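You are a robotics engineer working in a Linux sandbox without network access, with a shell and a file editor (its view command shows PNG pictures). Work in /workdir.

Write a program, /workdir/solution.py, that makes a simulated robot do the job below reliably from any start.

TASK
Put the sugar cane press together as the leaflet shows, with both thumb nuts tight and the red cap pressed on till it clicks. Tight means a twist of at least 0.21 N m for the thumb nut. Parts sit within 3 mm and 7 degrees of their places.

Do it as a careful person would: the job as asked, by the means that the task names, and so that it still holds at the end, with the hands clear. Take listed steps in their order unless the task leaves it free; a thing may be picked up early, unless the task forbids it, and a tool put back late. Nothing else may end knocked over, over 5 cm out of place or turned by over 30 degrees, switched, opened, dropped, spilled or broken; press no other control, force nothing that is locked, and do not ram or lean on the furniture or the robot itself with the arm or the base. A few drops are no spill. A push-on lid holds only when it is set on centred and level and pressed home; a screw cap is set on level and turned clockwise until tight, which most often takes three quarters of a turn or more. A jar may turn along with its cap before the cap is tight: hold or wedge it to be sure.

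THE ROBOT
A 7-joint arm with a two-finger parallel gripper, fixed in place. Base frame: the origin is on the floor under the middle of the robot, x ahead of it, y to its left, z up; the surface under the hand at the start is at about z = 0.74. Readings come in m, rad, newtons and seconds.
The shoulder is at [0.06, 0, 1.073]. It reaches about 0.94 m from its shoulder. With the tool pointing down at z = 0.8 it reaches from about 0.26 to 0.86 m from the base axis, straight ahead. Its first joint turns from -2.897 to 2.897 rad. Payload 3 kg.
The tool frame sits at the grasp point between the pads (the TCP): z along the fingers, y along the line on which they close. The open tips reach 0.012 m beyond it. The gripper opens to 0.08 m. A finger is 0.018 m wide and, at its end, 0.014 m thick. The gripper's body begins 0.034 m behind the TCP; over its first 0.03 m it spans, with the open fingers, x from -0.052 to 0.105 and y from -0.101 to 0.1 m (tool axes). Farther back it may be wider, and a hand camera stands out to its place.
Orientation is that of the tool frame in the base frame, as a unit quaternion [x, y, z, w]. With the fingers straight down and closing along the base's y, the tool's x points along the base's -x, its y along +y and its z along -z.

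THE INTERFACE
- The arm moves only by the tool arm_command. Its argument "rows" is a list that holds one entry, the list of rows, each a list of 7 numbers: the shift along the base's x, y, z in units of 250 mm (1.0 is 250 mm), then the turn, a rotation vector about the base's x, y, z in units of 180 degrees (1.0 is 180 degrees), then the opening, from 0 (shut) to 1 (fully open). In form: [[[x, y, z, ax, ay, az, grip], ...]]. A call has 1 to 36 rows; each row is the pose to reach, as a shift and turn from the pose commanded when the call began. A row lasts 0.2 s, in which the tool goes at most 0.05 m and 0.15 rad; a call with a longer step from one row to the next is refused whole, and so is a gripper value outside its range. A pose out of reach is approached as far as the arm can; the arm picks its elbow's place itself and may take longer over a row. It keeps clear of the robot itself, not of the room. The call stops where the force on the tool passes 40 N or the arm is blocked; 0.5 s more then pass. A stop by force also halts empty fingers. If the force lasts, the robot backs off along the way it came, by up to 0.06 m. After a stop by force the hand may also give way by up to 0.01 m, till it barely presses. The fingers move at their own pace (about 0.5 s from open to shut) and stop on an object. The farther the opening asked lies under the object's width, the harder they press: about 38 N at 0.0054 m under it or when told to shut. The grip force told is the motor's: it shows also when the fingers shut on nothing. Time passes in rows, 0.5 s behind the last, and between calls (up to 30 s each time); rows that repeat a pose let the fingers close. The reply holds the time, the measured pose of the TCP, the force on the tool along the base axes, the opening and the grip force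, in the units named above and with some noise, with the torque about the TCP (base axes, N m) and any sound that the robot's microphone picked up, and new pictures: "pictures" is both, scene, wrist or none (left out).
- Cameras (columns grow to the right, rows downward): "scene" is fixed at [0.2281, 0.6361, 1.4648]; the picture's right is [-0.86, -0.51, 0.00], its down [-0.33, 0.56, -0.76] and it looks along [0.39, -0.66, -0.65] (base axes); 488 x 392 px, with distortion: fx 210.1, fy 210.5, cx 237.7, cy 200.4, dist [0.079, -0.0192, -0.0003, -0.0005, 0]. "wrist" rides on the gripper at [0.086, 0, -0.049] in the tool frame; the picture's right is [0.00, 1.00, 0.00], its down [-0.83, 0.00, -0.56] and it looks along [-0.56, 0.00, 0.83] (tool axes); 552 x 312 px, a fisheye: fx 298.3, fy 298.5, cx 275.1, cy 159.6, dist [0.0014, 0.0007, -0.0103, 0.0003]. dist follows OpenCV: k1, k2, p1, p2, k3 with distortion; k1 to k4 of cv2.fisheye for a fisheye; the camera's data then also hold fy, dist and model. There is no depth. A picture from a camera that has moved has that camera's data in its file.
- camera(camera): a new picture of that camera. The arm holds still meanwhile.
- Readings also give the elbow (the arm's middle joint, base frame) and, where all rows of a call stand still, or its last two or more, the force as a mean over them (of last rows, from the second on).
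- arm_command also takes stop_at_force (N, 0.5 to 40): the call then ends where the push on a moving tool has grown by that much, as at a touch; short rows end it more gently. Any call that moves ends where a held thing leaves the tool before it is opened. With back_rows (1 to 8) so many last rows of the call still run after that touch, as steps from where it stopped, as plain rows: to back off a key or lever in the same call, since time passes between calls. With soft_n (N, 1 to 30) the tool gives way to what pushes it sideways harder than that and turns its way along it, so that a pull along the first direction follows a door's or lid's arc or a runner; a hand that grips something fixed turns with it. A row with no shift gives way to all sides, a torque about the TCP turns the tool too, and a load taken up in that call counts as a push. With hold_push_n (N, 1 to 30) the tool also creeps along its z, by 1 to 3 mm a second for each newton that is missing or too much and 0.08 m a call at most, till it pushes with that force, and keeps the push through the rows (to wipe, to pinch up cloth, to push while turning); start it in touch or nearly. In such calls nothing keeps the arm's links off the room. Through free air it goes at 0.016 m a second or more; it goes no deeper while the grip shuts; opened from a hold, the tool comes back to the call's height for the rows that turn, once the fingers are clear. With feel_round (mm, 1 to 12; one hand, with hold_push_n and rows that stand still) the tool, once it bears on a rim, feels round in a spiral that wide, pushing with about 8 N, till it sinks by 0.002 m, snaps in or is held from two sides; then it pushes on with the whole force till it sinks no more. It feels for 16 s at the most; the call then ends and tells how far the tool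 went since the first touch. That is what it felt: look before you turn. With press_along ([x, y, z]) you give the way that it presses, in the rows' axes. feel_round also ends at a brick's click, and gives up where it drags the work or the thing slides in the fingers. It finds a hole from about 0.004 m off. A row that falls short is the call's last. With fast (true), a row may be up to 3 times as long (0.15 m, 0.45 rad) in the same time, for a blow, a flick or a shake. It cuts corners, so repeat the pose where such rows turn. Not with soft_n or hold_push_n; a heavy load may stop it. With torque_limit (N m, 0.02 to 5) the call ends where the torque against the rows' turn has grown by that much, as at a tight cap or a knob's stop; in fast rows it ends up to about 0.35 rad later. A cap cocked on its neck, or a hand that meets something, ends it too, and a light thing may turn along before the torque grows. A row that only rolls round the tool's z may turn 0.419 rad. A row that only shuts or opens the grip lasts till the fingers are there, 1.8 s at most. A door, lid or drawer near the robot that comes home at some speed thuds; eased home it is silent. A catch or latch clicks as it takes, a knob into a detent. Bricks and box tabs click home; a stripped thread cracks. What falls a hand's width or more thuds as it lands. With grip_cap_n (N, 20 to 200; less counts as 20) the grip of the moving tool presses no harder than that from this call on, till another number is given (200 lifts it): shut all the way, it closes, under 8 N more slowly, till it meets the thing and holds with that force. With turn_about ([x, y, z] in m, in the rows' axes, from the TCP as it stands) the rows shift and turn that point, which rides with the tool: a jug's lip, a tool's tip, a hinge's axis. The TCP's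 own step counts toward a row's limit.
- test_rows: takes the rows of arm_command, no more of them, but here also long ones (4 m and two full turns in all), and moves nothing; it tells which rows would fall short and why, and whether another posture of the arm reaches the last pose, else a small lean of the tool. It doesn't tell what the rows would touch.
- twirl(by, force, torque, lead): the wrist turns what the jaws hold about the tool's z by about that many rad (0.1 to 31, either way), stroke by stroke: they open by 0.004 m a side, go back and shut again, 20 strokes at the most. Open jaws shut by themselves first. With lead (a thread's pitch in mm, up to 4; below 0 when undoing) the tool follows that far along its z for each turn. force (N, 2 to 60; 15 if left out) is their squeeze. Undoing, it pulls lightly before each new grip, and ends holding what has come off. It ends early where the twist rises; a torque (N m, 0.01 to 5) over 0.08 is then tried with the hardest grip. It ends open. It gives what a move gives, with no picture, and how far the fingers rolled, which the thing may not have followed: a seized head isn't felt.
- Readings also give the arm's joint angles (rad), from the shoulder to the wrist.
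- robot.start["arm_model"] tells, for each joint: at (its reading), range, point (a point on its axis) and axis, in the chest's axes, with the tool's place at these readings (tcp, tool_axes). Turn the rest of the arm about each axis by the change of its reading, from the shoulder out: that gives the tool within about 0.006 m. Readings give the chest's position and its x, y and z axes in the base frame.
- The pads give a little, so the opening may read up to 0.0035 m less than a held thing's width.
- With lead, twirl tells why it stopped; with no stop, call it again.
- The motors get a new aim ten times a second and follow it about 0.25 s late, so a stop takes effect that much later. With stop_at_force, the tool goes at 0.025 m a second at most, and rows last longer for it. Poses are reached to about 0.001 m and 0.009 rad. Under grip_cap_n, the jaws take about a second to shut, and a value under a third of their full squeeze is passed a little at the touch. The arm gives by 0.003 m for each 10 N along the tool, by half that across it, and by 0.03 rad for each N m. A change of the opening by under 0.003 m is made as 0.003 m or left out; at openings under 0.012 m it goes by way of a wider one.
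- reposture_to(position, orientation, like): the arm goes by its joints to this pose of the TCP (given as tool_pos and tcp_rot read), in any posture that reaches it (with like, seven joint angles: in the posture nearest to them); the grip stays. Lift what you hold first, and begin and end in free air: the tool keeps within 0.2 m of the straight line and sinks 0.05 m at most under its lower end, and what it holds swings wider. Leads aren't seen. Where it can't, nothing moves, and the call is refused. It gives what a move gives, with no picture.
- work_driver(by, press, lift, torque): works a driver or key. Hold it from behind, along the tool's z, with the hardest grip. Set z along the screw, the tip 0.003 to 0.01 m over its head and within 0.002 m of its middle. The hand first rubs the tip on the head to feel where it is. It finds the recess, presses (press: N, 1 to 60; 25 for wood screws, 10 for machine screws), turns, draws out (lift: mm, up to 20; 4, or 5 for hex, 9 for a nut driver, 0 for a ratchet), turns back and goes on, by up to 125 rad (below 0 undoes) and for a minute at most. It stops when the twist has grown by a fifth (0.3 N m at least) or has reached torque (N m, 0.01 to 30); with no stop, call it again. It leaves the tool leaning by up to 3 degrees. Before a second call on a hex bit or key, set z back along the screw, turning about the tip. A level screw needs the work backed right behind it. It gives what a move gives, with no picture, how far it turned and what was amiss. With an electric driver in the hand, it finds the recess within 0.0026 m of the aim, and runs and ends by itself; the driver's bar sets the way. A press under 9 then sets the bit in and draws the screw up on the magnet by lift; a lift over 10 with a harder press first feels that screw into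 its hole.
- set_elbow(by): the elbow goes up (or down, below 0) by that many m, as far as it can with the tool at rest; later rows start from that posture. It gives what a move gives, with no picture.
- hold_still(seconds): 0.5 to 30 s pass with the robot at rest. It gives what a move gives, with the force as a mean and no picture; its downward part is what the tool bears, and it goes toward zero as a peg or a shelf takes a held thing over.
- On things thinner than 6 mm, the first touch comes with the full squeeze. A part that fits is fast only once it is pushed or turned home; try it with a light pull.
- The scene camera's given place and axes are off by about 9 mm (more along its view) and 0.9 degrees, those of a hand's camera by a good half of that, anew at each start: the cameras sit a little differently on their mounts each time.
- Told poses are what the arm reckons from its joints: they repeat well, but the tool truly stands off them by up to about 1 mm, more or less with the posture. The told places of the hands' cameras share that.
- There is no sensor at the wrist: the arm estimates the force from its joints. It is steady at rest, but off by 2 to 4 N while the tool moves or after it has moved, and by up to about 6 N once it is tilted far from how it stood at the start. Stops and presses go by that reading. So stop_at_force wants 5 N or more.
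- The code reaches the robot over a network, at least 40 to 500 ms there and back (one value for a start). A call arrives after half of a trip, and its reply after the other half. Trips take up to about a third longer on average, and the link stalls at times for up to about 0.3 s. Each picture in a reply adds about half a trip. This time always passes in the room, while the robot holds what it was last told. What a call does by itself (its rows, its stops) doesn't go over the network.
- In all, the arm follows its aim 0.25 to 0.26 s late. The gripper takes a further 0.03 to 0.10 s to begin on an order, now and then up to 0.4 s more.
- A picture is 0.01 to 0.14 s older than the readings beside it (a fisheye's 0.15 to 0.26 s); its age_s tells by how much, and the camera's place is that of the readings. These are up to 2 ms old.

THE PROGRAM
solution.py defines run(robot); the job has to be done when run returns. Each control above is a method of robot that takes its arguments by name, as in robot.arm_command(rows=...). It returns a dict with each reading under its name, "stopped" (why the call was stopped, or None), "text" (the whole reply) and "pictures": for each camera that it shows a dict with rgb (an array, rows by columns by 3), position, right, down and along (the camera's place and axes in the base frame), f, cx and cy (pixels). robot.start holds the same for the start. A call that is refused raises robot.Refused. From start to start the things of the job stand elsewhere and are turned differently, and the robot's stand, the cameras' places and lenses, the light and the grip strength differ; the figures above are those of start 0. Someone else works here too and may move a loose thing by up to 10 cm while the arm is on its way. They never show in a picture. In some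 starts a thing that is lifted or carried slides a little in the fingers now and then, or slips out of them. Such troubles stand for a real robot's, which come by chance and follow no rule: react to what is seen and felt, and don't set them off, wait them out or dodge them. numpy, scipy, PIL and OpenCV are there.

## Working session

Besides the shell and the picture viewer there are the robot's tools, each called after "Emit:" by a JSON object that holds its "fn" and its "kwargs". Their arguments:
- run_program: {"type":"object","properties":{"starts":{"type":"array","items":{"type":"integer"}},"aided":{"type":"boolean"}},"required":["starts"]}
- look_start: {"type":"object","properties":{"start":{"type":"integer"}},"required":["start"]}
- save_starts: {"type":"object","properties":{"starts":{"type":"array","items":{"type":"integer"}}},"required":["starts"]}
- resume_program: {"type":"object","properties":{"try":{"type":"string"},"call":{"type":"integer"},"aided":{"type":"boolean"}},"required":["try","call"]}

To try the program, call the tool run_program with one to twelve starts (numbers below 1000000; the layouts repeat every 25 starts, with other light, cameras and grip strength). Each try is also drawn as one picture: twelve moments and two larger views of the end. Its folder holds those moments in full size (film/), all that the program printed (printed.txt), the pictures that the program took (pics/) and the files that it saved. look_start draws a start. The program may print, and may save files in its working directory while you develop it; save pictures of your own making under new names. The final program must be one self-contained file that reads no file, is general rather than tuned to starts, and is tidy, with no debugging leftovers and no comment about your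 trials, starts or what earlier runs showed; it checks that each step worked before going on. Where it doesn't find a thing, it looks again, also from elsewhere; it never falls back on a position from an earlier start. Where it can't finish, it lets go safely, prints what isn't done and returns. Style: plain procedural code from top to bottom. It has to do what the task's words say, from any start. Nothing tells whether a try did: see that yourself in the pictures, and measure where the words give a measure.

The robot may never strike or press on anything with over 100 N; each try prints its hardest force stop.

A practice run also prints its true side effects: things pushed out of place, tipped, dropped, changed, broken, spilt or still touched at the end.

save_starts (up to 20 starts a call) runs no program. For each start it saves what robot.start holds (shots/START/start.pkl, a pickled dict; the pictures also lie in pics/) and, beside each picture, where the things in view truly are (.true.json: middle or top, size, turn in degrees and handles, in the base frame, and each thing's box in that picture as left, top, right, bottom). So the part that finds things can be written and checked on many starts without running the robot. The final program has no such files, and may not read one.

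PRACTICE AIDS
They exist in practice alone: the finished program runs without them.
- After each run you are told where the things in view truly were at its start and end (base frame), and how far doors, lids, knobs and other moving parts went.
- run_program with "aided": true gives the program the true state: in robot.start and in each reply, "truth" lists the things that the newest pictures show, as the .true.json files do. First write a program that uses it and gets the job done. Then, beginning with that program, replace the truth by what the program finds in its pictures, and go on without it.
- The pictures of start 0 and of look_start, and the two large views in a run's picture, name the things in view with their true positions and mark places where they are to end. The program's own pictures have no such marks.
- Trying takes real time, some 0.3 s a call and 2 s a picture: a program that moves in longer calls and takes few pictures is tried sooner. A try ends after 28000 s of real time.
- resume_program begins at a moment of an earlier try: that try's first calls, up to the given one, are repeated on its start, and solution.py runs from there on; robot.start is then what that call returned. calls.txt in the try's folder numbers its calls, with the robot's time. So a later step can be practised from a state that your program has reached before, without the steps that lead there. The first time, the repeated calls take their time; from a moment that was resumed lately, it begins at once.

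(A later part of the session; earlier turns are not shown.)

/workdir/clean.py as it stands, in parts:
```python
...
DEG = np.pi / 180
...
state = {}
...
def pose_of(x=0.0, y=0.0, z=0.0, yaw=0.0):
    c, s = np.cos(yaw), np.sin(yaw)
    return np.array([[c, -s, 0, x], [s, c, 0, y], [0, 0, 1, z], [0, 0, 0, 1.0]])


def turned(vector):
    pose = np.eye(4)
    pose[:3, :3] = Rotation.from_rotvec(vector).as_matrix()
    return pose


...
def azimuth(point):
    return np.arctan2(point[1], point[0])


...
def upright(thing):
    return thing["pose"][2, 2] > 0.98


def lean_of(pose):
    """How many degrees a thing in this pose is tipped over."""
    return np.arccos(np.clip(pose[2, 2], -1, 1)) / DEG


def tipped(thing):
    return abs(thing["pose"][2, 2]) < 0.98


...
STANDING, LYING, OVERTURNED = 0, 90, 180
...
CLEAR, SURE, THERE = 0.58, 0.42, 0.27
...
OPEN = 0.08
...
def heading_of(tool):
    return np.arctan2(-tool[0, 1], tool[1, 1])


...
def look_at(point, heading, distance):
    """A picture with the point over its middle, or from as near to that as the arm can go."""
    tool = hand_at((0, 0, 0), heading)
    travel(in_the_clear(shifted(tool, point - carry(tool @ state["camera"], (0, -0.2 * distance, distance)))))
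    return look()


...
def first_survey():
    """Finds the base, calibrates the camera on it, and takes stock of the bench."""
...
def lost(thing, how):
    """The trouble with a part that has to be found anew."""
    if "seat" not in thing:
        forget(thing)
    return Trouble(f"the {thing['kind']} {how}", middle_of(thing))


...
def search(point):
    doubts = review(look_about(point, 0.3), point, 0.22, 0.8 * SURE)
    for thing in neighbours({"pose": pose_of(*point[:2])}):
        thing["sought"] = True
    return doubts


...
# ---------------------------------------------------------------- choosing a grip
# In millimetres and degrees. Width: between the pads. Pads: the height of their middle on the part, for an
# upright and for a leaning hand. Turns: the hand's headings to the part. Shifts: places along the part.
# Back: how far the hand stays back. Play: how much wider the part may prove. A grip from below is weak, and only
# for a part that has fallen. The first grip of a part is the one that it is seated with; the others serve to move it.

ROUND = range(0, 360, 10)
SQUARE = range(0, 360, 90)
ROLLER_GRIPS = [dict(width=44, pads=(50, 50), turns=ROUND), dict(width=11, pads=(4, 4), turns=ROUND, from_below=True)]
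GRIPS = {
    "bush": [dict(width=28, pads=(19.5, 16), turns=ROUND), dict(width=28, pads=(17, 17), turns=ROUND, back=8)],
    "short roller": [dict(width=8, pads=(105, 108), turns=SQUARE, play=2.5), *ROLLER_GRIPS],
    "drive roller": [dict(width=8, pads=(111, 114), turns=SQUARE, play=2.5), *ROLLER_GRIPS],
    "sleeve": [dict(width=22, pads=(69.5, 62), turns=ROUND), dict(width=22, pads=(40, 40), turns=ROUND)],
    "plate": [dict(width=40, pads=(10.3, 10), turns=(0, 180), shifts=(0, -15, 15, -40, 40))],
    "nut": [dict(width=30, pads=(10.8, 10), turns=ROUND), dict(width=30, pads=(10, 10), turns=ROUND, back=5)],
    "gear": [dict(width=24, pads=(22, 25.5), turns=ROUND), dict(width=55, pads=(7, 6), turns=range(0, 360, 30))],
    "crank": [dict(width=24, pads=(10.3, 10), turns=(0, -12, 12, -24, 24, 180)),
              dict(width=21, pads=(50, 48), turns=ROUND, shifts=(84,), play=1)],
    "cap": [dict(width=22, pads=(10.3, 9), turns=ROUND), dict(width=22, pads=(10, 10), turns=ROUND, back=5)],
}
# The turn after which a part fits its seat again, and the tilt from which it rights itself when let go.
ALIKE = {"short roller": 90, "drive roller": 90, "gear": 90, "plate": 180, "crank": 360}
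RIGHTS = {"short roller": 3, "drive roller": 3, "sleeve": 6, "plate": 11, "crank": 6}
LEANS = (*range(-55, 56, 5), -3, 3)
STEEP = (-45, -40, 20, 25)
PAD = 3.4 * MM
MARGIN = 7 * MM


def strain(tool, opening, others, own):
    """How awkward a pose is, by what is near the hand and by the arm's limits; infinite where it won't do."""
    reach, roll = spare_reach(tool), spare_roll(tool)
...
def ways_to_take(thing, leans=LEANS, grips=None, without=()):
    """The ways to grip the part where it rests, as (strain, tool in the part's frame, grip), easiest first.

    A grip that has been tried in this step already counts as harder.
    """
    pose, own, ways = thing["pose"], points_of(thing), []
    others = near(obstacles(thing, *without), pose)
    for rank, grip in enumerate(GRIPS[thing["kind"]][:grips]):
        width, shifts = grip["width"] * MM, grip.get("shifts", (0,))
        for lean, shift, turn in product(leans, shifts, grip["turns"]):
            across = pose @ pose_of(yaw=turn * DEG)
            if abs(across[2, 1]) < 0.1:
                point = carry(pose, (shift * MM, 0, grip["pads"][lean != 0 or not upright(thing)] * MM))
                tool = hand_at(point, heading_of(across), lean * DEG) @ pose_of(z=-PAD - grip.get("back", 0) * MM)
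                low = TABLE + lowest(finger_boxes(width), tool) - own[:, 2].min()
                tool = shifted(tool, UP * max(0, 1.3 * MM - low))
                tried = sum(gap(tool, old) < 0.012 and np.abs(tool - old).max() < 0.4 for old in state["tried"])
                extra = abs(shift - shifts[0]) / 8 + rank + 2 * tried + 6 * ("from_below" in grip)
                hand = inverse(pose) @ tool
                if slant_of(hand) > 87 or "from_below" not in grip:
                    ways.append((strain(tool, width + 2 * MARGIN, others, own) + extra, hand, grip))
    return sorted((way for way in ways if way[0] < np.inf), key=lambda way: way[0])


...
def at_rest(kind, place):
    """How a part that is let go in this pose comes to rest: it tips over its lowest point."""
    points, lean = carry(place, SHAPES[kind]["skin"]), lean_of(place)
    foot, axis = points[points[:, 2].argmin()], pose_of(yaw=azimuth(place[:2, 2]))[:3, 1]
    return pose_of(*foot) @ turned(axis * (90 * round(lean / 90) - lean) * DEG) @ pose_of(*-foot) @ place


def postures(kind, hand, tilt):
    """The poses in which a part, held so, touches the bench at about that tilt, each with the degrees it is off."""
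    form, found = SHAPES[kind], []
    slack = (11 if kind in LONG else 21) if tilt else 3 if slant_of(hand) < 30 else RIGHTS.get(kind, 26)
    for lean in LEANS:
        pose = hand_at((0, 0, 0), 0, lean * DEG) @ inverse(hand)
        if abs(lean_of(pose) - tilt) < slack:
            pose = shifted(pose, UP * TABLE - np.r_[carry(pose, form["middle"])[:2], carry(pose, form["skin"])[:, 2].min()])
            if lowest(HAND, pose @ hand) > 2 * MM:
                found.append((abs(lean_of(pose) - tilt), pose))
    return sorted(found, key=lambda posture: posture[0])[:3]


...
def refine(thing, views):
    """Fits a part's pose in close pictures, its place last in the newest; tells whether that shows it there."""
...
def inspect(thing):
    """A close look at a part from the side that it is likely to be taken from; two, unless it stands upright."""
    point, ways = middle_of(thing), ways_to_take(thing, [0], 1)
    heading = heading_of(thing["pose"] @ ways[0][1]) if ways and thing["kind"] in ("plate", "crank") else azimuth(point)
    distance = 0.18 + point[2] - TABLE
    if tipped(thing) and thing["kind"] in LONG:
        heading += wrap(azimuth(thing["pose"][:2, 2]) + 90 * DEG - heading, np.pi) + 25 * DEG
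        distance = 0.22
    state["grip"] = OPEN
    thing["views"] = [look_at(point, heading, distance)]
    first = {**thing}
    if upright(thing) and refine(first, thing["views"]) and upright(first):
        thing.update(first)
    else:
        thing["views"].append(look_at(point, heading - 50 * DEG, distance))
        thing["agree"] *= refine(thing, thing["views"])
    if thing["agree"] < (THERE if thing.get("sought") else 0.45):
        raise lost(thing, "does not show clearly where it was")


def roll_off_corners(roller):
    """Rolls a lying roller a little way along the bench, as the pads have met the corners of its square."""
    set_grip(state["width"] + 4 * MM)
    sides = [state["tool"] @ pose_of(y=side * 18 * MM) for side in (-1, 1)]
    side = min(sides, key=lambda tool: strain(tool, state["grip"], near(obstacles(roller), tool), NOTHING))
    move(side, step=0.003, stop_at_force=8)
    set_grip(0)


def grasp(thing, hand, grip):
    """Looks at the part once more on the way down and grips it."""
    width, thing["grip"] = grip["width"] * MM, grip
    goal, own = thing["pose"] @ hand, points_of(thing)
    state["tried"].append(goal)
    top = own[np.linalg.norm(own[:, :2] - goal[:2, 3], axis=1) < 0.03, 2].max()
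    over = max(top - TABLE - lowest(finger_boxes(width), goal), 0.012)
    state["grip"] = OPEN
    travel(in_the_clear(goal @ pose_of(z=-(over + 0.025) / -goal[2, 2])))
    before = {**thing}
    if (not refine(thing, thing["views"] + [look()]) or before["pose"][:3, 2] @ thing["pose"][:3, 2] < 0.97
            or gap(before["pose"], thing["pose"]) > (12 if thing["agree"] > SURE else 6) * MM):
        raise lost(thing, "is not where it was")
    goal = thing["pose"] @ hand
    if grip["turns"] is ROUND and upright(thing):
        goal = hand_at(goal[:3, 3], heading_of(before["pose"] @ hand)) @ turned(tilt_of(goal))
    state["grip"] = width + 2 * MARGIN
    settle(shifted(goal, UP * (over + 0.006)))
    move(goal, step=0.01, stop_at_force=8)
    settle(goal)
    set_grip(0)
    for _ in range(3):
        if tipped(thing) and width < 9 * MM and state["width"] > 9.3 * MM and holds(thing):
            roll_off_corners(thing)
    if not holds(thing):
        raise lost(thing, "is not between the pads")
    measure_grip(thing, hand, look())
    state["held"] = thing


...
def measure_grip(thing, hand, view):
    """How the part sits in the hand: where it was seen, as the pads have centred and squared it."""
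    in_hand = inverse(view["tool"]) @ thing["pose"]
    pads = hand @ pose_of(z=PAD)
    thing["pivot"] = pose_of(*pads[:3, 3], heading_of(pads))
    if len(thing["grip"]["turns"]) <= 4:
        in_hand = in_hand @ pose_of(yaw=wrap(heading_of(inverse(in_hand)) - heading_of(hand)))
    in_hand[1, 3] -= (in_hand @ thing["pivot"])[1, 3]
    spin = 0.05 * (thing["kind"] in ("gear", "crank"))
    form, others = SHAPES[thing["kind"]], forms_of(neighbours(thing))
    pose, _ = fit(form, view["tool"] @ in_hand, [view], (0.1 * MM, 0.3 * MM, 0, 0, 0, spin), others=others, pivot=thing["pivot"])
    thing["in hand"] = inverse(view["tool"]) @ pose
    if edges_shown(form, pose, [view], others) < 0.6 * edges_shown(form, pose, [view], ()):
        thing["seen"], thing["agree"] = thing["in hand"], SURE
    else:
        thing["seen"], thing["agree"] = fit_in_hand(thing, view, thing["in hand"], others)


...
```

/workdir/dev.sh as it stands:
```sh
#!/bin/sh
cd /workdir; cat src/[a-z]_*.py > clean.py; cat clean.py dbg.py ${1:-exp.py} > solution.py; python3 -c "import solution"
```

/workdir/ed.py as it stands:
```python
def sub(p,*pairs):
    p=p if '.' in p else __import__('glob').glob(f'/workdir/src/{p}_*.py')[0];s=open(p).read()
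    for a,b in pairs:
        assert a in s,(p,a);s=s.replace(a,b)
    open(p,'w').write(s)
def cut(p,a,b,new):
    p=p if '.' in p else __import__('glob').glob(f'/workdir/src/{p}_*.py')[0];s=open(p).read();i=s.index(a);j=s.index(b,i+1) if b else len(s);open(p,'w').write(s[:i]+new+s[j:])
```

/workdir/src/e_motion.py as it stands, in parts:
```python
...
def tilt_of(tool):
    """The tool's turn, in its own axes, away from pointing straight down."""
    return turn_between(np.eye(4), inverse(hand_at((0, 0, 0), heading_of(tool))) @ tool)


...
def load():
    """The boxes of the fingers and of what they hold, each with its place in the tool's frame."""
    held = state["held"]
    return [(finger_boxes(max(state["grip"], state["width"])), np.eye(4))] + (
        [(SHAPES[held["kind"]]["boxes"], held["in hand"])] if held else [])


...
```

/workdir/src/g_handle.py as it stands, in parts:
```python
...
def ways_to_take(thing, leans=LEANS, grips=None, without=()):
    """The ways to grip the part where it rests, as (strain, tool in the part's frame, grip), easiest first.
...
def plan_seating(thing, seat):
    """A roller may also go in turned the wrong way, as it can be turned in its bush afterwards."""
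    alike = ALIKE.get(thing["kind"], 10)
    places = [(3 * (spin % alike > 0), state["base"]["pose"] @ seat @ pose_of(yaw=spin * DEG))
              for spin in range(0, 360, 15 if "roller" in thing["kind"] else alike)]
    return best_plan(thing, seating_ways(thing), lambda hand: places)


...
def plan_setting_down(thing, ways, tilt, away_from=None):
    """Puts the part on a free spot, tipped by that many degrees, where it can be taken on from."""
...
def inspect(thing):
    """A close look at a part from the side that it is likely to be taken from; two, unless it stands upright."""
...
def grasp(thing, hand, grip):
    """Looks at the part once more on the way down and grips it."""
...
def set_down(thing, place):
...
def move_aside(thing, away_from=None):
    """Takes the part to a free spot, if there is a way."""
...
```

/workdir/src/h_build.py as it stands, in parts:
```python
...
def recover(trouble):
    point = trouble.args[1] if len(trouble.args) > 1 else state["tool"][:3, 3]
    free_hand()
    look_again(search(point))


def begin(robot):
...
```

```bash
cd /workdir && cat > e3.py <<'E'
from ed import *
cut('g','''    first = {**thing}''','def roll_off_corners','''    shown = refine(thing, thing["views"])
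    if not upright(thing):
        thing["views"].append(look_at(point, heading - 50 * DEG, distance))
        shown = refine(thing, thing["views"])
    if not shown or thing["agree"] < (THERE if thing.get("sought") else 0.45):
        raise lost(thing, "does not show clearly where it was")


''')
sub('g',('@ thing["pose"][:3, 2] < 0.97','@ thing["pose"][:3, 2] < 0.9'))
E
python3 e3.py && cat src/[a-z]_*.py > clean.py && time python3 t16.py '[(1,90),(1,180),(2,90),(3,90),(5,90),(8,90),(8,180),(11,86),(12,90),(12,180)]' 12 > t16.out; grep -c ok t16.out; grep FAIL t16.out; awk '{print $(NF>0?1:1)}' /dev/null; grep -o ' [0-9]*s ' t16.out | sort -n | tail -3
```

```text
98
L14 bush 90 s100 r0.90 0s FAIL at [0.8  0.41] ways 0: 
L24 bush 90 s500 r0.63 2s FAIL at [0.6  0.14] ways 0: 
L12 bush 90 s600 r0.92 0s FAIL at [0.84 0.37] ways 0: 
L1 bush 90 s700 r0.84 1s FAIL at [0.63 0.56] ways 0: 
L10 bush 90 s1100 r0.73 1s FAIL at [ 0.61 -0.41] ways 0: 
L16 short roller 90 s202 r0.96 0s FAIL at [0.93 0.31] ways 0: 
L0 short roller 90 s602 r0.87 0s FAIL at [0.81 0.31] ways 0: 
L14 short roller 90 s702 r0.84 1s FAIL at [0.83 0.14] ways 0: 
L21 short roller 90 s902 r0.97 0s FAIL at [0.84 0.47] ways 0: 
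L14 sleeve 90 s104 r0.89 0s FAIL at [0.74 0.55] ways 0: 
L8 sleeve 90 s404 r0.93 0s FAIL at [0.71 0.62] ways 0: 
L22 nut 90 s105 r0.90 0s FAIL at [ 0.85 -0.31] ways 0: 
L4 nut 90 s505 r0.98 0s FAIL at [ 0.95 -0.26] ways 0: 
L8 nut 90 s705 r0.87 0s FAIL at [0.86 0.09] ways 0: 
L22 nut 180 s406 r0.99 1s FAIL at [ 0.91 -0.39] ways 0: 
L4 nut 180 s806 r0.99 1s FAIL at [ 0.96 -0.24] ways 0: 
L1 crank 86 s407 r0.86 0s FAIL at [0.8 0.4] ways 0: 
L5 crank 86 s607 r0.71 1s FAIL at [ 0.58 -0.51] ways 0: 
L10 crank 86 s807 r1.04 0s FAIL at [ 0.45 -0.87] ways 0: 
L14 cap 90 s108 r0.90 0s FAIL at [ 0.87 -0.24] ways 0: 
L24 cap 90 s508 r0.95 0s FAIL at [ 0.92 -0.29] ways 0: 
L24 cap 180 s809 r0.93 2s FAIL at [ 0.9  -0.22] ways 0: 
 18s 
 18s 
 20s 
real	3m41.090s
user	6m59.558s
sys	0m8.629s
```

```bash
cd /workdir && cp -r src src_040b && cat > e4.py <<'E'
from ed import *
cut('g','# In millimetres and degrees. Width','# The turn after which','''# In millimetres and degrees. Width: between the pads. Pads: the height of their middle on the part, for an
# upright and for a leaning hand. Turns: the hand's headings to the part. Shifts: places along the part.
# Back: how far the hand stays back. Play: how much wider the part may prove. A grip from below is weak, and only
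# for a part that has fallen. The first grip of a part is the one that it is seated with; the others serve to move it.

def by_faces(bottom, top, **more):
    """A grip on the two end faces of a part that lies."""
    return dict(width=top - bottom, pads=[(bottom + top) / 2] * 2, turns=(-90, 90), faces=True, **more)


ROUND = range(0, 360, 10)
SQUARE = range(0, 360, 90)
ROLLER_GRIPS = [dict(width=44, pads=(50, 50), turns=ROUND), by_faces(17, 77, back=16),
                dict(width=11, pads=(4, 4), turns=ROUND, from_below=True)]
GRIPS = {
    "bush": [dict(width=28, pads=(19.5, 16), turns=ROUND), dict(width=28, pads=(17, 17), turns=ROUND, back=8),
             by_faces(0, 21), by_faces(0, 21, back=6)],
    "short roller": [dict(width=8, pads=(105, 108), turns=SQUARE, play=2.5), *ROLLER_GRIPS],
    "drive roller": [dict(width=8, pads=(111, 114), turns=SQUARE, play=2.5), *ROLLER_GRIPS],
    "sleeve": [dict(width=22, pads=(69.5, 62), turns=ROUND), dict(width=22, pads=(40, 40), turns=ROUND),
               by_faces(0, 72), by_faces(0, 72, back=6)],
    "plate": [dict(width=40, pads=(10.3, 10), turns=(0, 180), shifts=(0, -15, 15, -40, 40))],
    "nut": [dict(width=30, pads=(10.8, 10), turns=ROUND), dict(width=30, pads=(10, 10), turns=ROUND, back=5),
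            by_faces(0, 15), by_faces(0, 15, back=6)],
    "gear": [dict(width=24, pads=(22, 25.5), turns=ROUND), dict(width=55, pads=(7, 6), turns=range(0, 360, 30))],
    "crank": [dict(width=24, pads=(10.3, 10), turns=(0, -12, 12, -24, 24, 180)),
              dict(width=21, pads=(50, 48), turns=ROUND, shifts=(84,), play=1), by_faces(0, 7, shifts=(45, 30))],
    "cap": [dict(width=22, pads=(10.3, 9), turns=ROUND), dict(width=22, pads=(10, 10), turns=ROUND, back=5),
            by_faces(0, 16), by_faces(0, 16, back=6)],
}
''')
sub('g',('''            across = pose @ pose_of(yaw=turn * DEG)
''','''            across = pose @ turned((turn * DEG, 0, 0) if "faces" in grip else (0, 0, turn * DEG))
'''),
('''    """How a part that is let go in this pose comes to rest: it tips over its lowest point."""''','''    """How a part that is let go in this pose comes to rest: it tips over its lowest point."""
    if kind != "crank" and abs(place[2, 2]) < 0.7:
        place = place @ pose_of(yaw=azimuth(-place[2, :2]))'''),
('''        if abs(lean_of(pose) - tilt) < slack:
''','''        off = abs(lean_of(pose) - tilt) + (kind == "crank" and tilt > 0) * 2 * abs(pose[2, 0]) / DEG
        if off < slack:
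'''),
('found.append((abs(lean_of(pose) - tilt), pose))','found.append((off + abs(lean) / 100, pose))'),
('''    state["grip"] = width + 2 * MARGIN
    settle''','''    state["grip"] = min(width + 2 * MARGIN, OPEN)
    settle'''),
('''    thing["pivot"] = pose_of(*pads[:3, 3], heading_of(pads))
    if len(thing["grip"]["turns"]) <= 4:
''','''    thing["pivot"] = pads if "faces" in thing["grip"] else pose_of(*pads[:3, 3], heading_of(pads))
    if thing["grip"]["turns"] is SQUARE or thing["kind"] == "plate":
'''))
E
python3 e4.py && cat src/[a-z]_*.py > clean.py && time python3 t16.py '[(1,90),(1,180),(2,90),(3,90),(5,90),(8,90),(8,180),(11,86),(12,90),(12,180)]' 12 > t16b.out; grep -c ok t16b.out; grep FAIL t16b.out; grep -o ' [0-9]*s ' t16b.out | sort -n | tail -3; grep -E "w(21|15|16|60|72|7) " t16b.out | grep -v "crank.*ok: w21"
```

```text
110
L16 short roller 90 s202 r0.96 0s FAIL at [0.93 0.31] ways 0: 
L14 sleeve 90 s104 r0.89 0s FAIL at [0.74 0.55] ways 0: 
L8 sleeve 90 s404 r0.93 0s FAIL at [0.71 0.62] ways 0: 
L4 nut 90 s505 r0.98 0s FAIL at [ 0.95 -0.26] ways 0: 
L22 nut 180 s406 r0.99 2s FAIL at [ 0.91 -0.39] ways 0: 
L4 nut 180 s806 r0.99 1s FAIL at [ 0.96 -0.24] ways 0: 
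L10 crank 86 s807 r1.04 0s FAIL at [ 0.45 -0.87] ways 0: 
L14 cap 90 s108 r0.90 1s FAIL at [ 0.87 -0.24] ways 0: 
L24 cap 90 s508 r0.95 0s FAIL at [ 0.92 -0.29] ways 0: 
L24 cap 180 s809 r0.93 2s FAIL at [ 0.9  -0.22] ways 0: 
 15s 
 20s 
 24s 
L14 bush 90 s100 r0.90 8s ok: [drive roller]w8 0>0 0; w21 25>0 90; w28 -25>50 15
L4 bush 90 s200 r0.77 3s ok: w21 0>0 90; w28 -25>50 15
L24 bush 90 s500 r0.63 5s ok: w21 0>0 90; w28 -15>50 25
L12 bush 90 s600 r0.92 2s ok: w21 25>0 90; w28 50>-30 10
L1 bush 90 s700 r0.84 10s ok: [drive roller]w8 0>0 0; w21 -5>0 90; w28 -15>50 25
L22 bush 90 s1000 r0.69 5s ok: w21 0>0 90; w28 -25>50 15
L10 bush 90 s1100 r0.73 6s ok: w21 0>0 90; w28 -15>50 25
L1 short roller 90 s102 r0.76 4s ok: w60 0>0 90
L5 short roller 90 s302 r0.77 4s ok: w60 0>0 90
L10 short roller 90 s502 r0.79 5s ok: w60 0>0 90
L0 short roller 90 s602 r0.87 1s ok: w60 15>0 90
L14 short roller 90 s702 r0.84 1s ok: w60 0>0 90
L4 short roller 90 s802 r0.74 5s ok: w60 0>0 90
L21 short roller 90 s902 r0.97 1s ok: w60 50>0 90
L24 short roller 90 s1102 r0.56 5s ok: w60 25>0 90
L8 drive roller 90 s103 r0.79 3s ok: w60 0>0 90
L12 drive roller 90 s303 r0.75 3s ok: w60 0>0 90
L1 drive roller 90 s403 r0.79 4s ok: w60 0>0 90
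L4 drive roller 90 s1103 r0.62 4s ok: w60 0>0 90
L4 sleeve 90 s204 r0.88 2s ok: w72 45>0 90; w22 35>-50 5
L22 nut 90 s105 r0.90 4s ok: w15 30>0 90; w30 -25>45 20
L14 nut 90 s405 r0.74 7s ok: w15 -10>0 90; w30 -20>45 25
L8 nut 90 s705 r0.87 3s ok: w15 -10>0 90; w30 -20>45 25
L12 nut 90 s905 r0.74 5s ok: w15 0>0 90; w30 -20>45 25
L8 nut 180 s1006 r0.87 20s ok: [crank]w21 -10>-10 0; w30 -25>45 110; w30 -20>45 25
L1 crank 86 s407 r0.86 2s ok: w7 -15>-15 86; w21 45>-40 5
L5 crank 86 s607 r0.71 7s ok: w7 0>0 86; w21 45>-40 5
L0 crank 86 s907 r0.84 9s ok: w7 0>0 86; w21 45>-40 5
L4 crank 86 s1107 r0.79 6s ok: w7 0>0 86; w21 45>-40 5
L1 cap 90 s708 r0.87 6s ok: w16 -15>0 90; w22 -20>45 25
real	4m31.820s
user	8m31.275s
sys	0m12.355s
```

```bash
cd /workdir && python3 - <<'E'
import re,glob,numpy as np
for f in sorted(glob.glob('runs/*/printed.txt')):
    T=open(f).read().split('\n')
    for i,l in enumerate(T):
        if 'left the tool' in l and '* stop' in l:
            p=np.array(re.findall(r'\[([^\]]*)\]',l)[-1].split(),float)
            fg=next((x for x in T[i:i+4] if 'forget' in x),'')
            m=re.search(r'forget ([a-z ]+) \[([^\]]*)\]',fg)
            st=next((x for x in T[i:i+9] if 'stock base' in x),'')
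            q=re.search(m.group(1)+r' [0-9.]+ \[([^\]]*)\] up (\S+)',st) if m else None
            o=np.array(m.group(2).split(),float) if m else None
            if q: e=np.array(q.group(1).split(),float)
            print(f[5:-12],m and m.group(1),'from r',m and round(np.hypot(*o[:2])),'slip r',round(np.hypot(*p[:2])),'z',round(p[2]),'land r',q and round(np.hypot(*e[:2])),'dist',q and round(np.linalg.norm((e-p)[:2])),q and q.group(2))
E
```

```text
026_start62 short roller from r 786 slip r 785 z 226 land r 838 dist 68 0.00
026_start74 crank from r 772 slip r 765 z 116 land r 779 dist 16 1.00
028_start14 cap from r 799 slip r 764 z 159 land r 782 dist 18 1.00
033_start105 sleeve from r 699 slip r 701 z 150 land r 701 dist 51 1.00
033_start105 plate from r 562 slip r 565 z 194 land r 562 dist 22 1.00
033_start105 gear from r 681 slip r 681 z 206 land r 682 dist 39 1.00
033_start106 sleeve from r 812 slip r 811 z 166 land r 812 dist 2 1.00
033_start108 nut from r 867 slip r 866 z 119 land r 855 dist 60 -1.00
033_start109 drive roller from r 809 slip r 807 z 256 land r 808 dist 2 1.00
033_start111 bush from r 595 slip r 609 z 144 land r 618 dist 66 0.00
033_start111 drive roller from r 689 slip r 685 z 154 land r 688 dist 33 0.00
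034_start20 crank from r 770 slip r 749 z 94 land r None dist None None
034_start21 gear from r 526 slip r 795 z 108 land r None dist None None
038_start121 gear from r 853 slip r 829 z 153 land r 853 dist 47 1.00
038_start121 cap from r 665 slip r 659 z 183 land r 760 dist 102 -1.00
038_start122 bush from r 692 slip r 696 z 182 land r 697 dist 8 1.00
038_start122 drive roller from r 736 slip r 735 z 228 land r 738 dist 2 1.00
038_start122 sleeve from r 430 slip r 431 z 166 land r 431 dist 52 0.00
040_start125 short roller from r 759 slip r 746 z 165 land r 717 dist 32 0.00
040_start125 short roller from r 717 slip r 690 z 165 land r 706 dist 30 0.00
040_start125 sleeve from r 551 slip r 551 z 194 land r 551 dist 55 0.00
040_start125 gear from r 800 slip r 735 z 185 land r 763 dist 42 1.00
040_start125 crank from r 635 slip r 668 z 160 land r 694 dist 57 1.00
040_start130 drive roller from r 544 slip r 544 z 222 land r 546 dist 3 1.00
040_start130 sleeve from r 756 slip r 755 z 193 land r 753 dist 6 1.00
040_start130 nut from r 652 slip r 652 z 127 land r 645 dist 8 1.00
040_start130 gear from r 880 slip r 760 z 60 land r 759 dist 1 1.00
040_start131 nut from r 765 slip r 765 z 152 land r 731 dist 57 -1.00
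040_start133 bush from r 740 slip r 722 z 123 land r 749 dist 44 0.00
040_start133 bush from r 756 slip r 737 z 150 land r None dist None None
040_start135 bush from r 771 slip r 771 z 131 land r 786 dist 16 0.48
```

```bash
cd /workdir && cat exp_crank.py | head -30; cat > exp_face.py <<'E'
def experiment(robot):
    begin(robot); first_survey(); trouble = None
    seed = int(abs(robot.start["tool_pos"][1]) * 1e4)
    kinds = [("bush", "short roller", "cap"), ("nut", "sleeve", "crank"), ("drive roller", "sleeve", "nut"), ("crank", "cap", "bush")][seed % 4]
    for kind in kinds:
      faced = 0
      for k in range(7):
        try:
            if trouble: recover(trouble)
            trouble = None; state["tried"] = []
            c = [t for t in state["things"] if t["kind"] == kind]
            t = min(c, key=lambda t: (not tipped(t), abs(np.hypot(*t["pose"][:2, 3]) - 0.6)))
            inspect(t)
            if not tipped(t):
                if faced: print("RESULT", kind, "stands again"); break
                ways = [w for w in ways_to_take(t) if w[2] is not GRIPS[kind][0] or "roller" not in kind]
                plan = plan_setting_down(t, ways, LYING)
                if not plan: print("RESULT", kind, "cannot be laid"); break
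            elif faced < 2:
                ways = [w for w in ways_to_take(t) if "faces" in w[2] and (faced == 0 or abs(tilt_of(t["pose"] @ w[1])[1]) > 34 * DEG)]
                plan = plan_setting_down(t, ways, LYING); faced += 1
                if not plan: print("RESULT", kind, "no face grip"); continue
            else:
                if "roller" in kind: print("RESULT", kind, "seatable", bool(plan_seating(t, pose_of(.024, 0, .022)))); break
                move_aside(t); continue
            grasp(t, *plan[:2]); set_down(t, plan[2])
        except (Trouble, robot.Refused) as e:
            print("Setback:", e.args[0]); trouble = e
E
./dev.sh exp_face.py; python3 - <<'E'
import pickle
for s in range(25):
    try: p=pickle.load(open(f'/workdir/shots/{s}/start.pkl','rb'));print(s,int(abs(p['tool_pos'][1])*1e4)%4,end='; ')
    except Exception as e: pass
E
```

```text
def experiment(robot):
    begin(robot); rise(0.3); unwind(); first_survey()
    kind, x, z, turn, entry = STEPS[11]; seat = pose_of(x * MM, 0, z * MM, turn * DEG); trouble = None
    for k in range(4):
        try:
            if trouble: recover(trouble)
            trouble = None
            fetch([t for t in state["things"] if t["kind"] == kind][0], seat); print("RESULT ok"); rise(0.06); free_hand(); break
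        except (Trouble, robot.Refused) as e:
            print("Setback:", e.args[0]); trouble = e
0 2; 1 0; 2 1; 3 0; 4 2; 5 0; 6 2; 7 2; 8 3; 9 2; 10 2; 11 0; 12 3; 13 1; 14 3; 15 2; 16 0; 17 3; 18 3; 19 0; 20 3; 21 0; 22 1; 23 0; 24 0; 
```

Emit:
{"fn": "run_program", "kwargs": {"starts": [3,2,9,12,16,13]}}

```text
start 3: the program ran to its end; ended at 834 s after 336 calls; force stops 0; side effects: none; picture: runs/041_start3/film.png
truly, at the start (base frame, m): cane press base middle [0.636, 0.15, 0.807], turned -90.0 degrees; brass bush middle [0.518, 0.221, 0.75], turned -133.0 degrees; short roller middle [0.769, 0.233, 0.798], turned -174.0 degrees; spacer sleeve middle [0.596, 0.482, 0.776], turned -78.0 degrees; gear wheel middle [0.697, -0.27, 0.752], turned 156.0 degrees; brass bush middle [0.661, 0.397, 0.75], turned -7.0 degrees; drive roller middle [0.543, 0.36, 0.811], turned -136.0 degrees; spacer sleeve middle [0.472, 0.391, 0.776], turned 172.0 degrees; gear wheel middle [0.441, 0.185, 0.752], turned -77.0 degrees; top plate middle [0.518, -0.055, 0.746], turned -16.0 degrees; crank middle [0.783, -0.072, 0.771], turned -58.0 degrees; thumb nut middle [0.661, -0.08, 0.747], turned -24.0 degrees; thumb nut middle [0.552, -0.185, 0.747], turned -147.0 degrees; spindle cap middle [0.739, -0.174, 0.748], turned 178.0 degrees
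truly, at the end (base frame, m): cane press base middle [0.636, 0.15, 0.807], turned -90.0 degrees; brass bush middle [0.348, 0.299, 0.75], turned 16.0 degrees; short roller middle [0.497, 0.066, 0.761], turned -151.0 degrees; spacer sleeve middle [0.596, 0.482, 0.776], turned -78.0 degrees; gear wheel middle [0.697, -0.27, 0.752], turned 156.0 degrees; brass bush middle [0.661, 0.397, 0.75], turned -7.0 degrees; drive roller middle [0.543, 0.36, 0.811], turned -136.0 degrees; spacer sleeve middle [0.472, 0.391, 0.776], turned 172.0 degrees; gear wheel middle [0.441, 0.185, 0.752], turned -77.0 degrees; top plate middle [0.518, -0.055, 0.746], turned -16.0 degrees; crank middle [0.783, -0.072, 0.771], turned -58.0 degrees; thumb nut middle [0.661, -0.08, 0.747], turned -24.0 degrees; thumb nut middle [0.552, -0.185, 0.747], turned -147.0 degrees; spindle cap middle [0.571, -0.306, 0.748], turned -126.0 degrees; mug middle [0.94, -0.38, 0.787], turned -50.0 degrees; lime middle [0.97, -0.27, 0.763], turned -90.0 degrees
 w 16.3 lean 0 0.42 F 36 at [-0.5  8.1  9.6]
69 734 held cap 0.47 d [ 0.1  0.  -0.2] rot [-0.   0.1  0. ]  
70 742 set down cap [ 571.9 -307.3   10.8] up -0.00 yaw 150 tilt 90 lean 0
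71 747 located cap 0.49/0.49 d [-0.6 -1.3] 0 up -0.0
72 751 located cap 0.49/0.49 d [-0.4  0.1] 1 up -0.0
73 761 located cap 0.53/0.50 d [ 0.3 -0. ] 0 up -0.0
74 769 gripped cap w 16.3 lean 35 0.47 F 36 at [-0.5  8.2 10. ]
75 773 held cap 0.54 d [ 0.2  0.  -0.5] rot [ 0.   0.1 -0. ]  
76 780 set down cap [ 571.9 -307.3   10.8] up 0.00 yaw -109 tilt 90 lean -0
77 784 located cap 0.56/0.56 d [-1.1 -1.4] -2 up 0.0
78 788 located cap 0.52/0.50 d [-0.5 -0.4] 2 up 0.0
79 799 located cap 0.51/0.56 d [-1.5  1.7] 1 up 0.0
80 806 gripped cap w 20.9 lean -25 0.42 F 36 at [-8.9 -0.6 13.2]
81 821 held cap 0.60 d [ 2.8  0.  -1.9] rot [-0.   0.6  0. ]  
82 829 set down cap [ 571.9 -310.7    8. ] up 1.00 yaw 90 tilt 20 lean 45
83 834 located cap 0.20/0.68 d [-0.6  4.8] 0
RESULT cap stands again
END 834 cpu 164
real 1658

start 2: the program ran to its end; ended at 735 s after 330 calls; force stops 0; side effects: none; picture: runs/041_start2/film.png
truly, at the start (base frame, m): cane press base middle [0.646, 0.185, 0.807], turned -97.0 degrees; brass bush middle [0.77, 0.259, 0.75], turned -174.0 degrees; short roller middle [0.441, 0.545, 0.798], turned 118.0 degrees; spacer sleeve middle [0.672, 0.394, 0.776], turned -37.0 degrees; gear wheel middle [0.714, 0.001, 0.752], turned -55.0 degrees; brass bush middle [0.569, 0.545, 0.75], turned -70.0 degrees; drive roller middle [0.483, 0.173, 0.811], turned -43.0 degrees; spacer sleeve middle [0.603, 0.348, 0.776], turned -72.0 degrees; gear wheel middle [0.584, -0.11, 0.752], turned 34.0 degrees; top plate middle [0.704, -0.243, 0.746], turned 8.0 degrees; crank middle [0.774, 0.121, 0.771], turned 88.0 degrees; thumb nut middle [0.676, -0.077, 0.747], turned -178.0 degrees; thumb nut middle [0.41, -0.106, 0.747], turned -163.0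 degrees; spindle cap middle [0.506, -0.047, 0.748], turned -75.0 degrees
truly, at the end (base frame, m): cane press base middle [0.646, 0.185, 0.807], turned -97.0 degrees; brass bush middle [0.77, 0.259, 0.75], turned -174.0 degrees; short roller middle [0.441, 0.545, 0.798], turned 118.0 degrees; spacer sleeve middle [0.672, 0.394, 0.776], turned -37.0 degrees; gear wheel middle [0.714, 0.001, 0.752], turned -55.0 degrees; brass bush middle [0.569, 0.545, 0.75], turned -70.0 degrees; drive roller middle [0.483, 0.173, 0.811], turned -43.0 degrees; spacer sleeve middle [0.551, 0.257, 0.751], turned 164.0 degrees; gear wheel middle [0.584, -0.11, 0.752], turned 34.0 degrees; top plate middle [0.704, -0.243, 0.746], turned 8.0 degrees; crank middle [0.361, 0.36, 0.771], turned -93.0 degrees; thumb nut middle [0.775, -0.105, 0.747], turned -86.0 degrees; thumb nut middle [0.429, -0.161, 0.747], turned -49.0 degrees; spindle cap middle [0.506, -0.047, 0.748], turned -75.0 degrees; roller holder middle [0.75, 0.395, 0.753], turned -90.0 degrees
d one)
  forget crank [361.4 346.8  12. ] up 0.00 yaw -149 w 0.0
67 641 stock base cpu 5 missing [] crank 0.61 [367.2 335.7  13.5] up 0.07 yaw -146
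68 652 located crank 0.68/0.69 d [ 0.7 -0.5] -0 up 0.1
69 656 located crank 0.67/0.60 d [-0.1  0.3] 0 up 0.1
70 662 located crank 0.70/0.62 d [0.1 0.2] -0 up 0.1
71 671 gripped crank w 6.7 lean 35 0.51 F 27 at [-26.   -3.8 -12. ]
72 679 held crank 0.44 d [-0.2 -0.   2.2] rot [ 0.  -1.  -0.2] SLID 
73 688 set down crank [360.4 346.8  12. ] up -0.00 yaw -120 tilt 86 lean 36
74 691 located crank 0.68/0.69 d [ 2.2 -1.2] -1 up -0.0
75 695 located crank 0.69/0.65 d [-0.1  0.4] -0 up -0.0
76 706 located crank 0.65/0.62 d [-0.1  0.4] -0 up -0.0
77 716 gripped crank w 21.6 lean 45 0.58 F 28 at [ 32.3 -83.8  39. ]
78 724 held crank 0.61 d [ 0.2  0.  -0.1] rot [ 0.3 -0.6  0.3]  
79 730 set down crank [363.1 346.3  22. ] up 1.00 yaw -90 tilt 5 lean -40
80 735 located crank 0.68/0.68 d [-1.  -0.8] -2
RESULT crank stands again
END 735 cpu 113
real 1463

start 9: the program ran to its end; ended at 512 s after 249 calls; force stops 0; side effects: none; picture: runs/041_start9/film.png
truly, at the start (base frame, m): cane press base middle [0.636, 0.1, 0.807], turned -90.0 degrees; brass bush middle [0.464, 0.109, 0.75], turned 127.0 degrees; short roller middle [0.688, 0.498, 0.798], turned -43.0 degrees; spacer sleeve middle [0.619, 0.25, 0.776], turned -179.0 degrees; gear wheel middle [0.517, -0.034, 0.752], turned 84.0 degrees; brass bush middle [0.767, 0.039, 0.75], turned -164.0 degrees; drive roller middle [0.785, 0.191, 0.811], turned 24.0 degrees; spacer sleeve middle [0.489, 0.289, 0.776], turned -96.0 degrees; gear wheel middle [0.768, -0.04, 0.752], turned -88.0 degrees; top plate middle [0.46, -0.173, 0.746], turned 29.0 degrees; crank middle [0.612, -0.182, 0.771], turned 124.0 degrees; thumb nut middle [0.73, -0.22, 0.747], turned 168.0 degrees; thumb nut middle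 [0.86, -0.136, 0.747], turned 165.0 degrees; spindle cap middle [0.579, -0.347, 0.748], turned 58.0 degrees
truly, at the end (base frame, m): cane press base middle [0.636, 0.1, 0.807], turned -90.0 degrees; brass bush middle [0.464, 0.109, 0.75], turned 127.0 degrees; short roller middle [0.688, 0.498, 0.798], turned -43.0 degrees; spacer sleeve middle [0.619, 0.25, 0.776], turned -179.0 degrees; gear wheel middle [0.517, -0.034, 0.752], turned 84.0 degrees; brass bush middle [0.767, 0.039, 0.75], turned -164.0 degrees; drive roller middle [0.785, 0.191, 0.811], turned 24.0 degrees; spacer sleeve middle [0.453, 0.282, 0.776], turned 66.0 degrees; gear wheel middle [0.768, -0.04, 0.752], turned -88.0 degrees; top plate middle [0.46, -0.173, 0.746], turned 29.0 degrees; crank middle [0.612, -0.182, 0.771], turned 124.0 degrees; thumb nut middle [0.734, -0.144, 0.747], turned -138.0 degrees; thumb nut middle [0.86, -0.136, 0.747], turned 165.0 degrees; spindle cap middle [0.579, -0.347, 0.748], turned 58.0 degrees; lime middle [0.97, -0.32, 0.763], turned -90.0 degrees; mug middle [0.94, -0.43, 0.787], turned -50.0 degrees
 0.79 [ 732.4 -142.6    8.8] up 1.00 yaw 0
49 411 located nut 0.55/0.55 d [0.2 0.2] 0
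50 423 located nut 0.56/0.45 d [-0.6 -0.4] 0
51 429 gripped nut w 28.9 lean 45 0.47 F 36 at [-10.    0.   13.6]
52 439 held nut 0.49 d [ 1.7  0.1 -0.6] rot [ 0.  -0.8 -0. ]  
53 447 set down nut [ 732.  -163.1   14.3] up 0.00 yaw -127 tilt 70 lean -25
54 451 located nut 0.30/0.30 d [ 2.2 -0.3] -8 up 0.0
55 455 located nut 0.22/0.12 d [1. 0.] 0 up 0.0
  forget nut [ 733.  -163.3   14.3] up 0.00 yaw -135 w 79.8
Setback: the nut does not show clearly where it was
56 470 base base 0.86 d [ 0.2 -0.1] -0.03
57 470 stock base cpu 0 missing [] nut 0.75 [ 729.1 -140.3    8.8] up 1.00 yaw 0
58 476 located nut 0.57/0.57 d [0.2 0.3] 0
59 489 located nut 0.49/0.52 d [ 0.  -0.7] 0
60 496 gripped nut w 28.7 lean 45 0.52 F 36 at [-9.2 -0.2 13. ]
61 506 held nut 0.49 d [ 2.   0.2 -1.1] rot [ 0.  -6.1 -0. ] SLID WIDE
62 512 set down nut [ 732.  -163.1   14.3] up 0.00 yaw -64 tilt 70 lean -19
END 512 cpu 136
real 1177

start 12: the program ran to its end; ended at 541 s after 279 calls; force stops 1, the hardest at 40 N; side effects: none; picture: runs/041_start12/film.png
truly, at the start (base frame, m): cane press base middle [0.634, 0.012, 0.807], turned -84.0 degrees; brass bush middle [0.479, 0.206, 0.75], turned 117.0 degrees; short roller middle [0.771, 0.158, 0.798], turned -169.0 degrees; spacer sleeve middle [0.586, 0.208, 0.776], turned -57.0 degrees; gear wheel middle [0.5, -0.156, 0.752], turned -87.0 degrees; brass bush middle [0.854, 0.374, 0.75], turned -154.0 degrees; drive roller middle [0.79, 0.054, 0.811], turned -112.0 degrees; spacer sleeve middle [0.759, 0.48, 0.776], turned 26.0 degrees; gear wheel middle [0.712, -0.417, 0.752], turned -90.0 degrees; top plate middle [0.563, -0.291, 0.746], turned 167.0 degrees; crank middle [0.748, -0.156, 0.771], turned 172.0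 degrees; thumb nut middle [0.771, -0.015, 0.747], turned -83.0 degrees; thumb nut middle [0.756, -0.253, 0.747], turned -73.0 degrees; spindle cap middle [0.58, -0.162, 0.748], turned 84.0 degrees
truly, at the end (base frame, m): cane press base middle [0.634, 0.012, 0.807], turned -84.0 degrees; brass bush middle [0.426, 0.184, 0.75], turned 74.0 degrees; short roller middle [0.771, 0.158, 0.798], turned -169.0 degrees; spacer sleeve middle [0.586, 0.208, 0.776], turned -57.0 degrees; gear wheel middle [0.5, -0.156, 0.752], turned -87.0 degrees; brass bush middle [0.854, 0.374, 0.75], turned -154.0 degrees; drive roller middle [0.79, 0.054, 0.811], turned -112.0 degrees; spacer sleeve middle [0.759, 0.48, 0.776], turned 26.0 degrees; top plate middle [0.563, -0.291, 0.746], turned 167.0 degrees; crank middle [0.573, -0.517, 0.771], turned 158.0 degrees; thumb nut middle [0.771, -0.015, 0.747], turned -83.0 degrees; thumb nut middle [0.756, -0.253, 0.747], turned -73.0 degrees; spindle cap middle [0.651, -0.203, 0.748], turned 34.0 degrees; roller holder middle [0.75, 0.295, 0.753], turned -90.0 degrees
6 464 held bush 0.84 d [-0.1  0.1 -0.3] rot [-0. -0. -0.]  
57 472 set down bush [430.9 176.6  14. ] up 0.00 yaw -56 tilt 90 lean -0
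58 474 located bush 0.73/0.73 d [-1.2 -1.7] -0 up 0.0
59 478 located bush 0.75/0.73 d [0. 0.] -0 up 0.0
60 486 located bush 0.78/0.83 d [ 0.  -0.2] 0 up 0.0
61 492 gripped bush w 20.9 lean 35 0.83 F 40 at [ -0.1 -10.4   9.1]
62 495 held bush 0.80 d [-0.1  0.  -0.2] rot [ 0. -0.  0.]  
63 501 set down bush [430.9 176.6  14. ] up 0.00 yaw -120 tilt 90 lean -0
64 503 located bush 0.72/0.72 d [2.  1.9] -0 up 0.0
65 507 located bush 0.79/0.82 d [-0.1 -0. ] 1 up 0.0
66 511 located bush 0.82/0.82 d [ 0.3 -0.1] 0 up 0.0
67 519 gripped bush w 26.3 lean -15 0.62 F 40 at [-16.4   0.1  16.7]
  * joints [ 0.1  0.5  0.7  2.4 -1.3  1.2 -0.3]
68 528 held bush 0.58 d [0.1 0.  0.1] rot [-0.  -0.5 -0. ]  
69 534 set down bush [427.8 181.9  12.5] up 1.00 yaw -60 tilt 25 lean 50
70 541 located bush 0.82/0.82 d [-1.3  1.7] 0
RESULT bush stands again
END 541 cpu 134
real 1270

start 16: the program ran to its end; ended at 808 s after 308 calls; force stops 0; side effects: none; picture: runs/041_start16/film.png
truly, at the start (base frame, m): cane press base middle [0.656, 0.002, 0.807], turned -87.0 degrees; brass bush middle [0.573, 0.349, 0.75], turned 104.0 degrees; short roller middle [0.903, 0.288, 0.798], turned 1.0 degrees; spacer sleeve middle [0.803, 0.069, 0.776], turned -113.0 degrees; gear wheel middle [0.428, -0.011, 0.752], turned 91.0 degrees; brass bush middle [0.774, -0.009, 0.75], turned 44.0 degrees; drive roller middle [0.505, 0.109, 0.811], turned 94.0 degrees; spacer sleeve middle [0.506, 0.201, 0.776], turned -80.0 degrees; gear wheel middle [0.378, -0.253, 0.752], turned 104.0 degrees; top plate middle [0.597, -0.231, 0.746], turned 100.0 degrees; crank middle [0.479, -0.355, 0.771], turned -90.0 degrees; thumb nut middle [0.807, -0.238, 0.747], turned -161.0 degrees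; thumb nut middle [0.747, -0.29, 0.747], turned -39.0 degrees; spindle cap middle [0.715, -0.155, 0.748], turned 95.0 degrees
truly, at the end (base frame, m): cane press base middle [0.656, 0.002, 0.807], turned -87.0 degrees; brass bush middle [0.513, 0.356, 0.75], turned 163.0 degrees; short roller middle [0.632, 0.4, 0.761], turned 1.0 degrees; spacer sleeve middle [0.803, 0.069, 0.776], turned -113.0 degrees; gear wheel middle [0.428, -0.011, 0.752], turned 91.0 degrees; brass bush middle [0.774, -0.009, 0.75], turned 44.0 degrees; drive roller middle [0.505, 0.109, 0.811], turned 94.0 degrees; spacer sleeve middle [0.506, 0.201, 0.776], turned -80.0 degrees; gear wheel middle [0.378, -0.253, 0.752], turned 104.0 degrees; top plate middle [0.597, -0.231, 0.746], turned 100.0 degrees; crank middle [0.479, -0.355, 0.771], turned -90.0 degrees; thumb nut middle [0.807, -0.238, 0.747], turned -161.0 degrees; thumb nut middle [0.747, -0.29, 0.747], turned -39.0 degrees; spindle cap middle [0.692, -0.218, 0.748], turned 42.0 degrees; cane press leaflet middle [0.939, 0.03, 0.873], turned -90.0 degrees; lime middle [0.97, -0.42, 0.763], turned -90.0 degrees
63 686 gripped cap w 16.8 lean 35 0.35 F 26 at [-1.2 -8.   5.6]
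64 698 held cap 0.42 d [ 0.  -0.  -0.3] rot [ 0. -0.  0.]  
65 706 set down cap [ 691.5 -213.    10.8] up 0.00 yaw 151 tilt 90 lean 1
66 709 located cap 0.59/0.60 d [-1.4  1.8] 1 up 0.0
67 714 located cap 0.53/0.58 d [ 0.2 -1.1] 0 up 0.0
68 728 located cap 0.57/0.60 d [-0.5  0.7] -0 up 0.0
69 737 gripped cap w 21.0 lean 0 0.32 F 26 at [10.1 -0.1  8.7]
70 743 held cap 0.38 d [-0.4  0.  -0. ] rot [0.  0.7 0. ]  
71 751 set down cap [ 691.5 -213.    10.8] up 0.00 yaw 61 tilt 90 lean -0
72 754 located cap 0.56/0.55 d [1.2 2.3] 1 up 0.0
73 758 located cap 0.53/0.50 d [0.2 0.4] -1 up 0.0
74 770 located cap 0.44/0.68 d [-2.3  0.3] -3 up 0.0
75 780 gripped cap w 21.0 lean -25 0.14 F 26 at [-8.8  0.1 12.6]
76 794 held cap 0.17 d [-0.  -0.   0.6] rot [ 0. -0.  0.]  
77 802 set down cap [ 691.5 -216.4    8. ] up 1.00 yaw 90 tilt 20 lean 45
78 808 located cap 0.70/0.68 d [0.3 0.5] -0
RESULT cap stands again
END 808 cpu 116
real 1509

start 13: the program ran to its end; ended at 623 s after 326 calls; force stops 0; side effects: none; picture: runs/041_start13/film.png
truly, at the start (base frame, m): cane press base middle [0.499, 0.133, 0.807], turned -4.0 degrees; brass bush middle [0.677, 0.085, 0.75], turned -148.0 degrees; short roller middle [0.664, 0.292, 0.798], turned -132.0 degrees; spacer sleeve middle [0.686, 0.484, 0.776], turned 45.0 degrees; gear wheel middle [0.761, -0.301, 0.752], turned 35.0 degrees; brass bush middle [0.557, 0.346, 0.75], turned 12.0 degrees; drive roller middle [0.752, 0.203, 0.811], turned -97.0 degrees; spacer sleeve middle [0.451, 0.31, 0.776], turned 65.0 degrees; gear wheel middle [0.691, -0.179, 0.752], turned -86.0 degrees; top plate middle [0.585, -0.139, 0.746], turned -90.0 degrees; crank middle [0.731, -0.008, 0.771], turned 161.0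 degrees; thumb nut middle [0.486, -0.035, 0.747], turned -126.0 degrees; thumb nut middle [0.724, -0.081, 0.747], turned -68.0 degrees; spindle cap middle [0.642, -0.066, 0.748], turned 130.0 degrees
truly, at the end (base frame, m): cane press base middle [0.499, 0.133, 0.807], turned -4.0 degrees; brass bush middle [0.677, 0.085, 0.75], turned -148.0 degrees; short roller middle [0.664, 0.292, 0.798], turned -132.0 degrees; spacer sleeve middle [0.686, 0.484, 0.776], turned 45.0 degrees; gear wheel middle [0.761, -0.301, 0.752], turned 35.0 degrees; brass bush middle [0.557, 0.346, 0.75], turned 12.0 degrees; drive roller middle [0.752, 0.203, 0.811], turned -97.0 degrees; spacer sleeve middle [0.403, 0.35, 0.776], turned 68.0 degrees; gear wheel middle [0.691, -0.179, 0.752], turned -86.0 degrees; top plate middle [0.585, -0.139, 0.746], turned -90.0 degrees; crank middle [0.414, -0.258, 0.771], turned 147.0 degrees; thumb nut middle [0.427, -0.082, 0.747], turned 130.0 degrees; thumb nut middle [0.637, -0.325, 0.747], turned -13.0 degrees; spindle cap middle [0.642, -0.066, 0.748], turned 130.0 degrees
1] rot [-0.  -0.1 -0.2]  
66 547 set down crank [ 403.  -250.3   12. ] up -0.00 yaw 30 tilt 90 lean -0
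67 550 located crank 0.63/0.63 d [-0.6 -0.1] 2 up -0.0
68 554 located crank 0.59/0.64 d [-0.3 -0.5] -0 up -0.0
69 562 located crank 0.56/0.47 d [0.8 0.7] -0 up -0.0
70 570 gripped crank w 6.7 lean 35 0.65 F 32 at [34.8  4.1 31.5]
71 573 held crank 0.66 d [-0.2  0.   0.9] rot [-0.  -0.8 -0.3]  
72 579 set down crank [ 403.  -250.3   12. ] up -0.00 yaw 30 tilt 90 lean 35
73 584 located crank 0.65/0.66 d [0.2 1.7] 1 up -0.0
74 587 located crank 0.62/0.60 d [-0.3 -0.5] -0 up -0.0
75 592 located crank 0.48/0.42 d [-0.  -0.7] 0 up -0.0
76 600 gripped crank w 22.0 lean 45 0.48 F 32 at [ 31.3 -83.9  40.2]
77 611 held crank 0.56 d [-0.7 -0.  -0.7] rot [ 1.1 -2.6  1.1] SLID 
78 618 set down crank [ 402. -252.   22.] up 1.00 yaw 150 tilt 5 lean -37
  * joints [-2.4  0.4  1.7  2.6 -0.7  0.7 -2.4]
79 623 located crank 0.74/0.73 d [-1.9 -0.8] -2
RESULT crank stands again
END 623 cpu 135
real 1310
```

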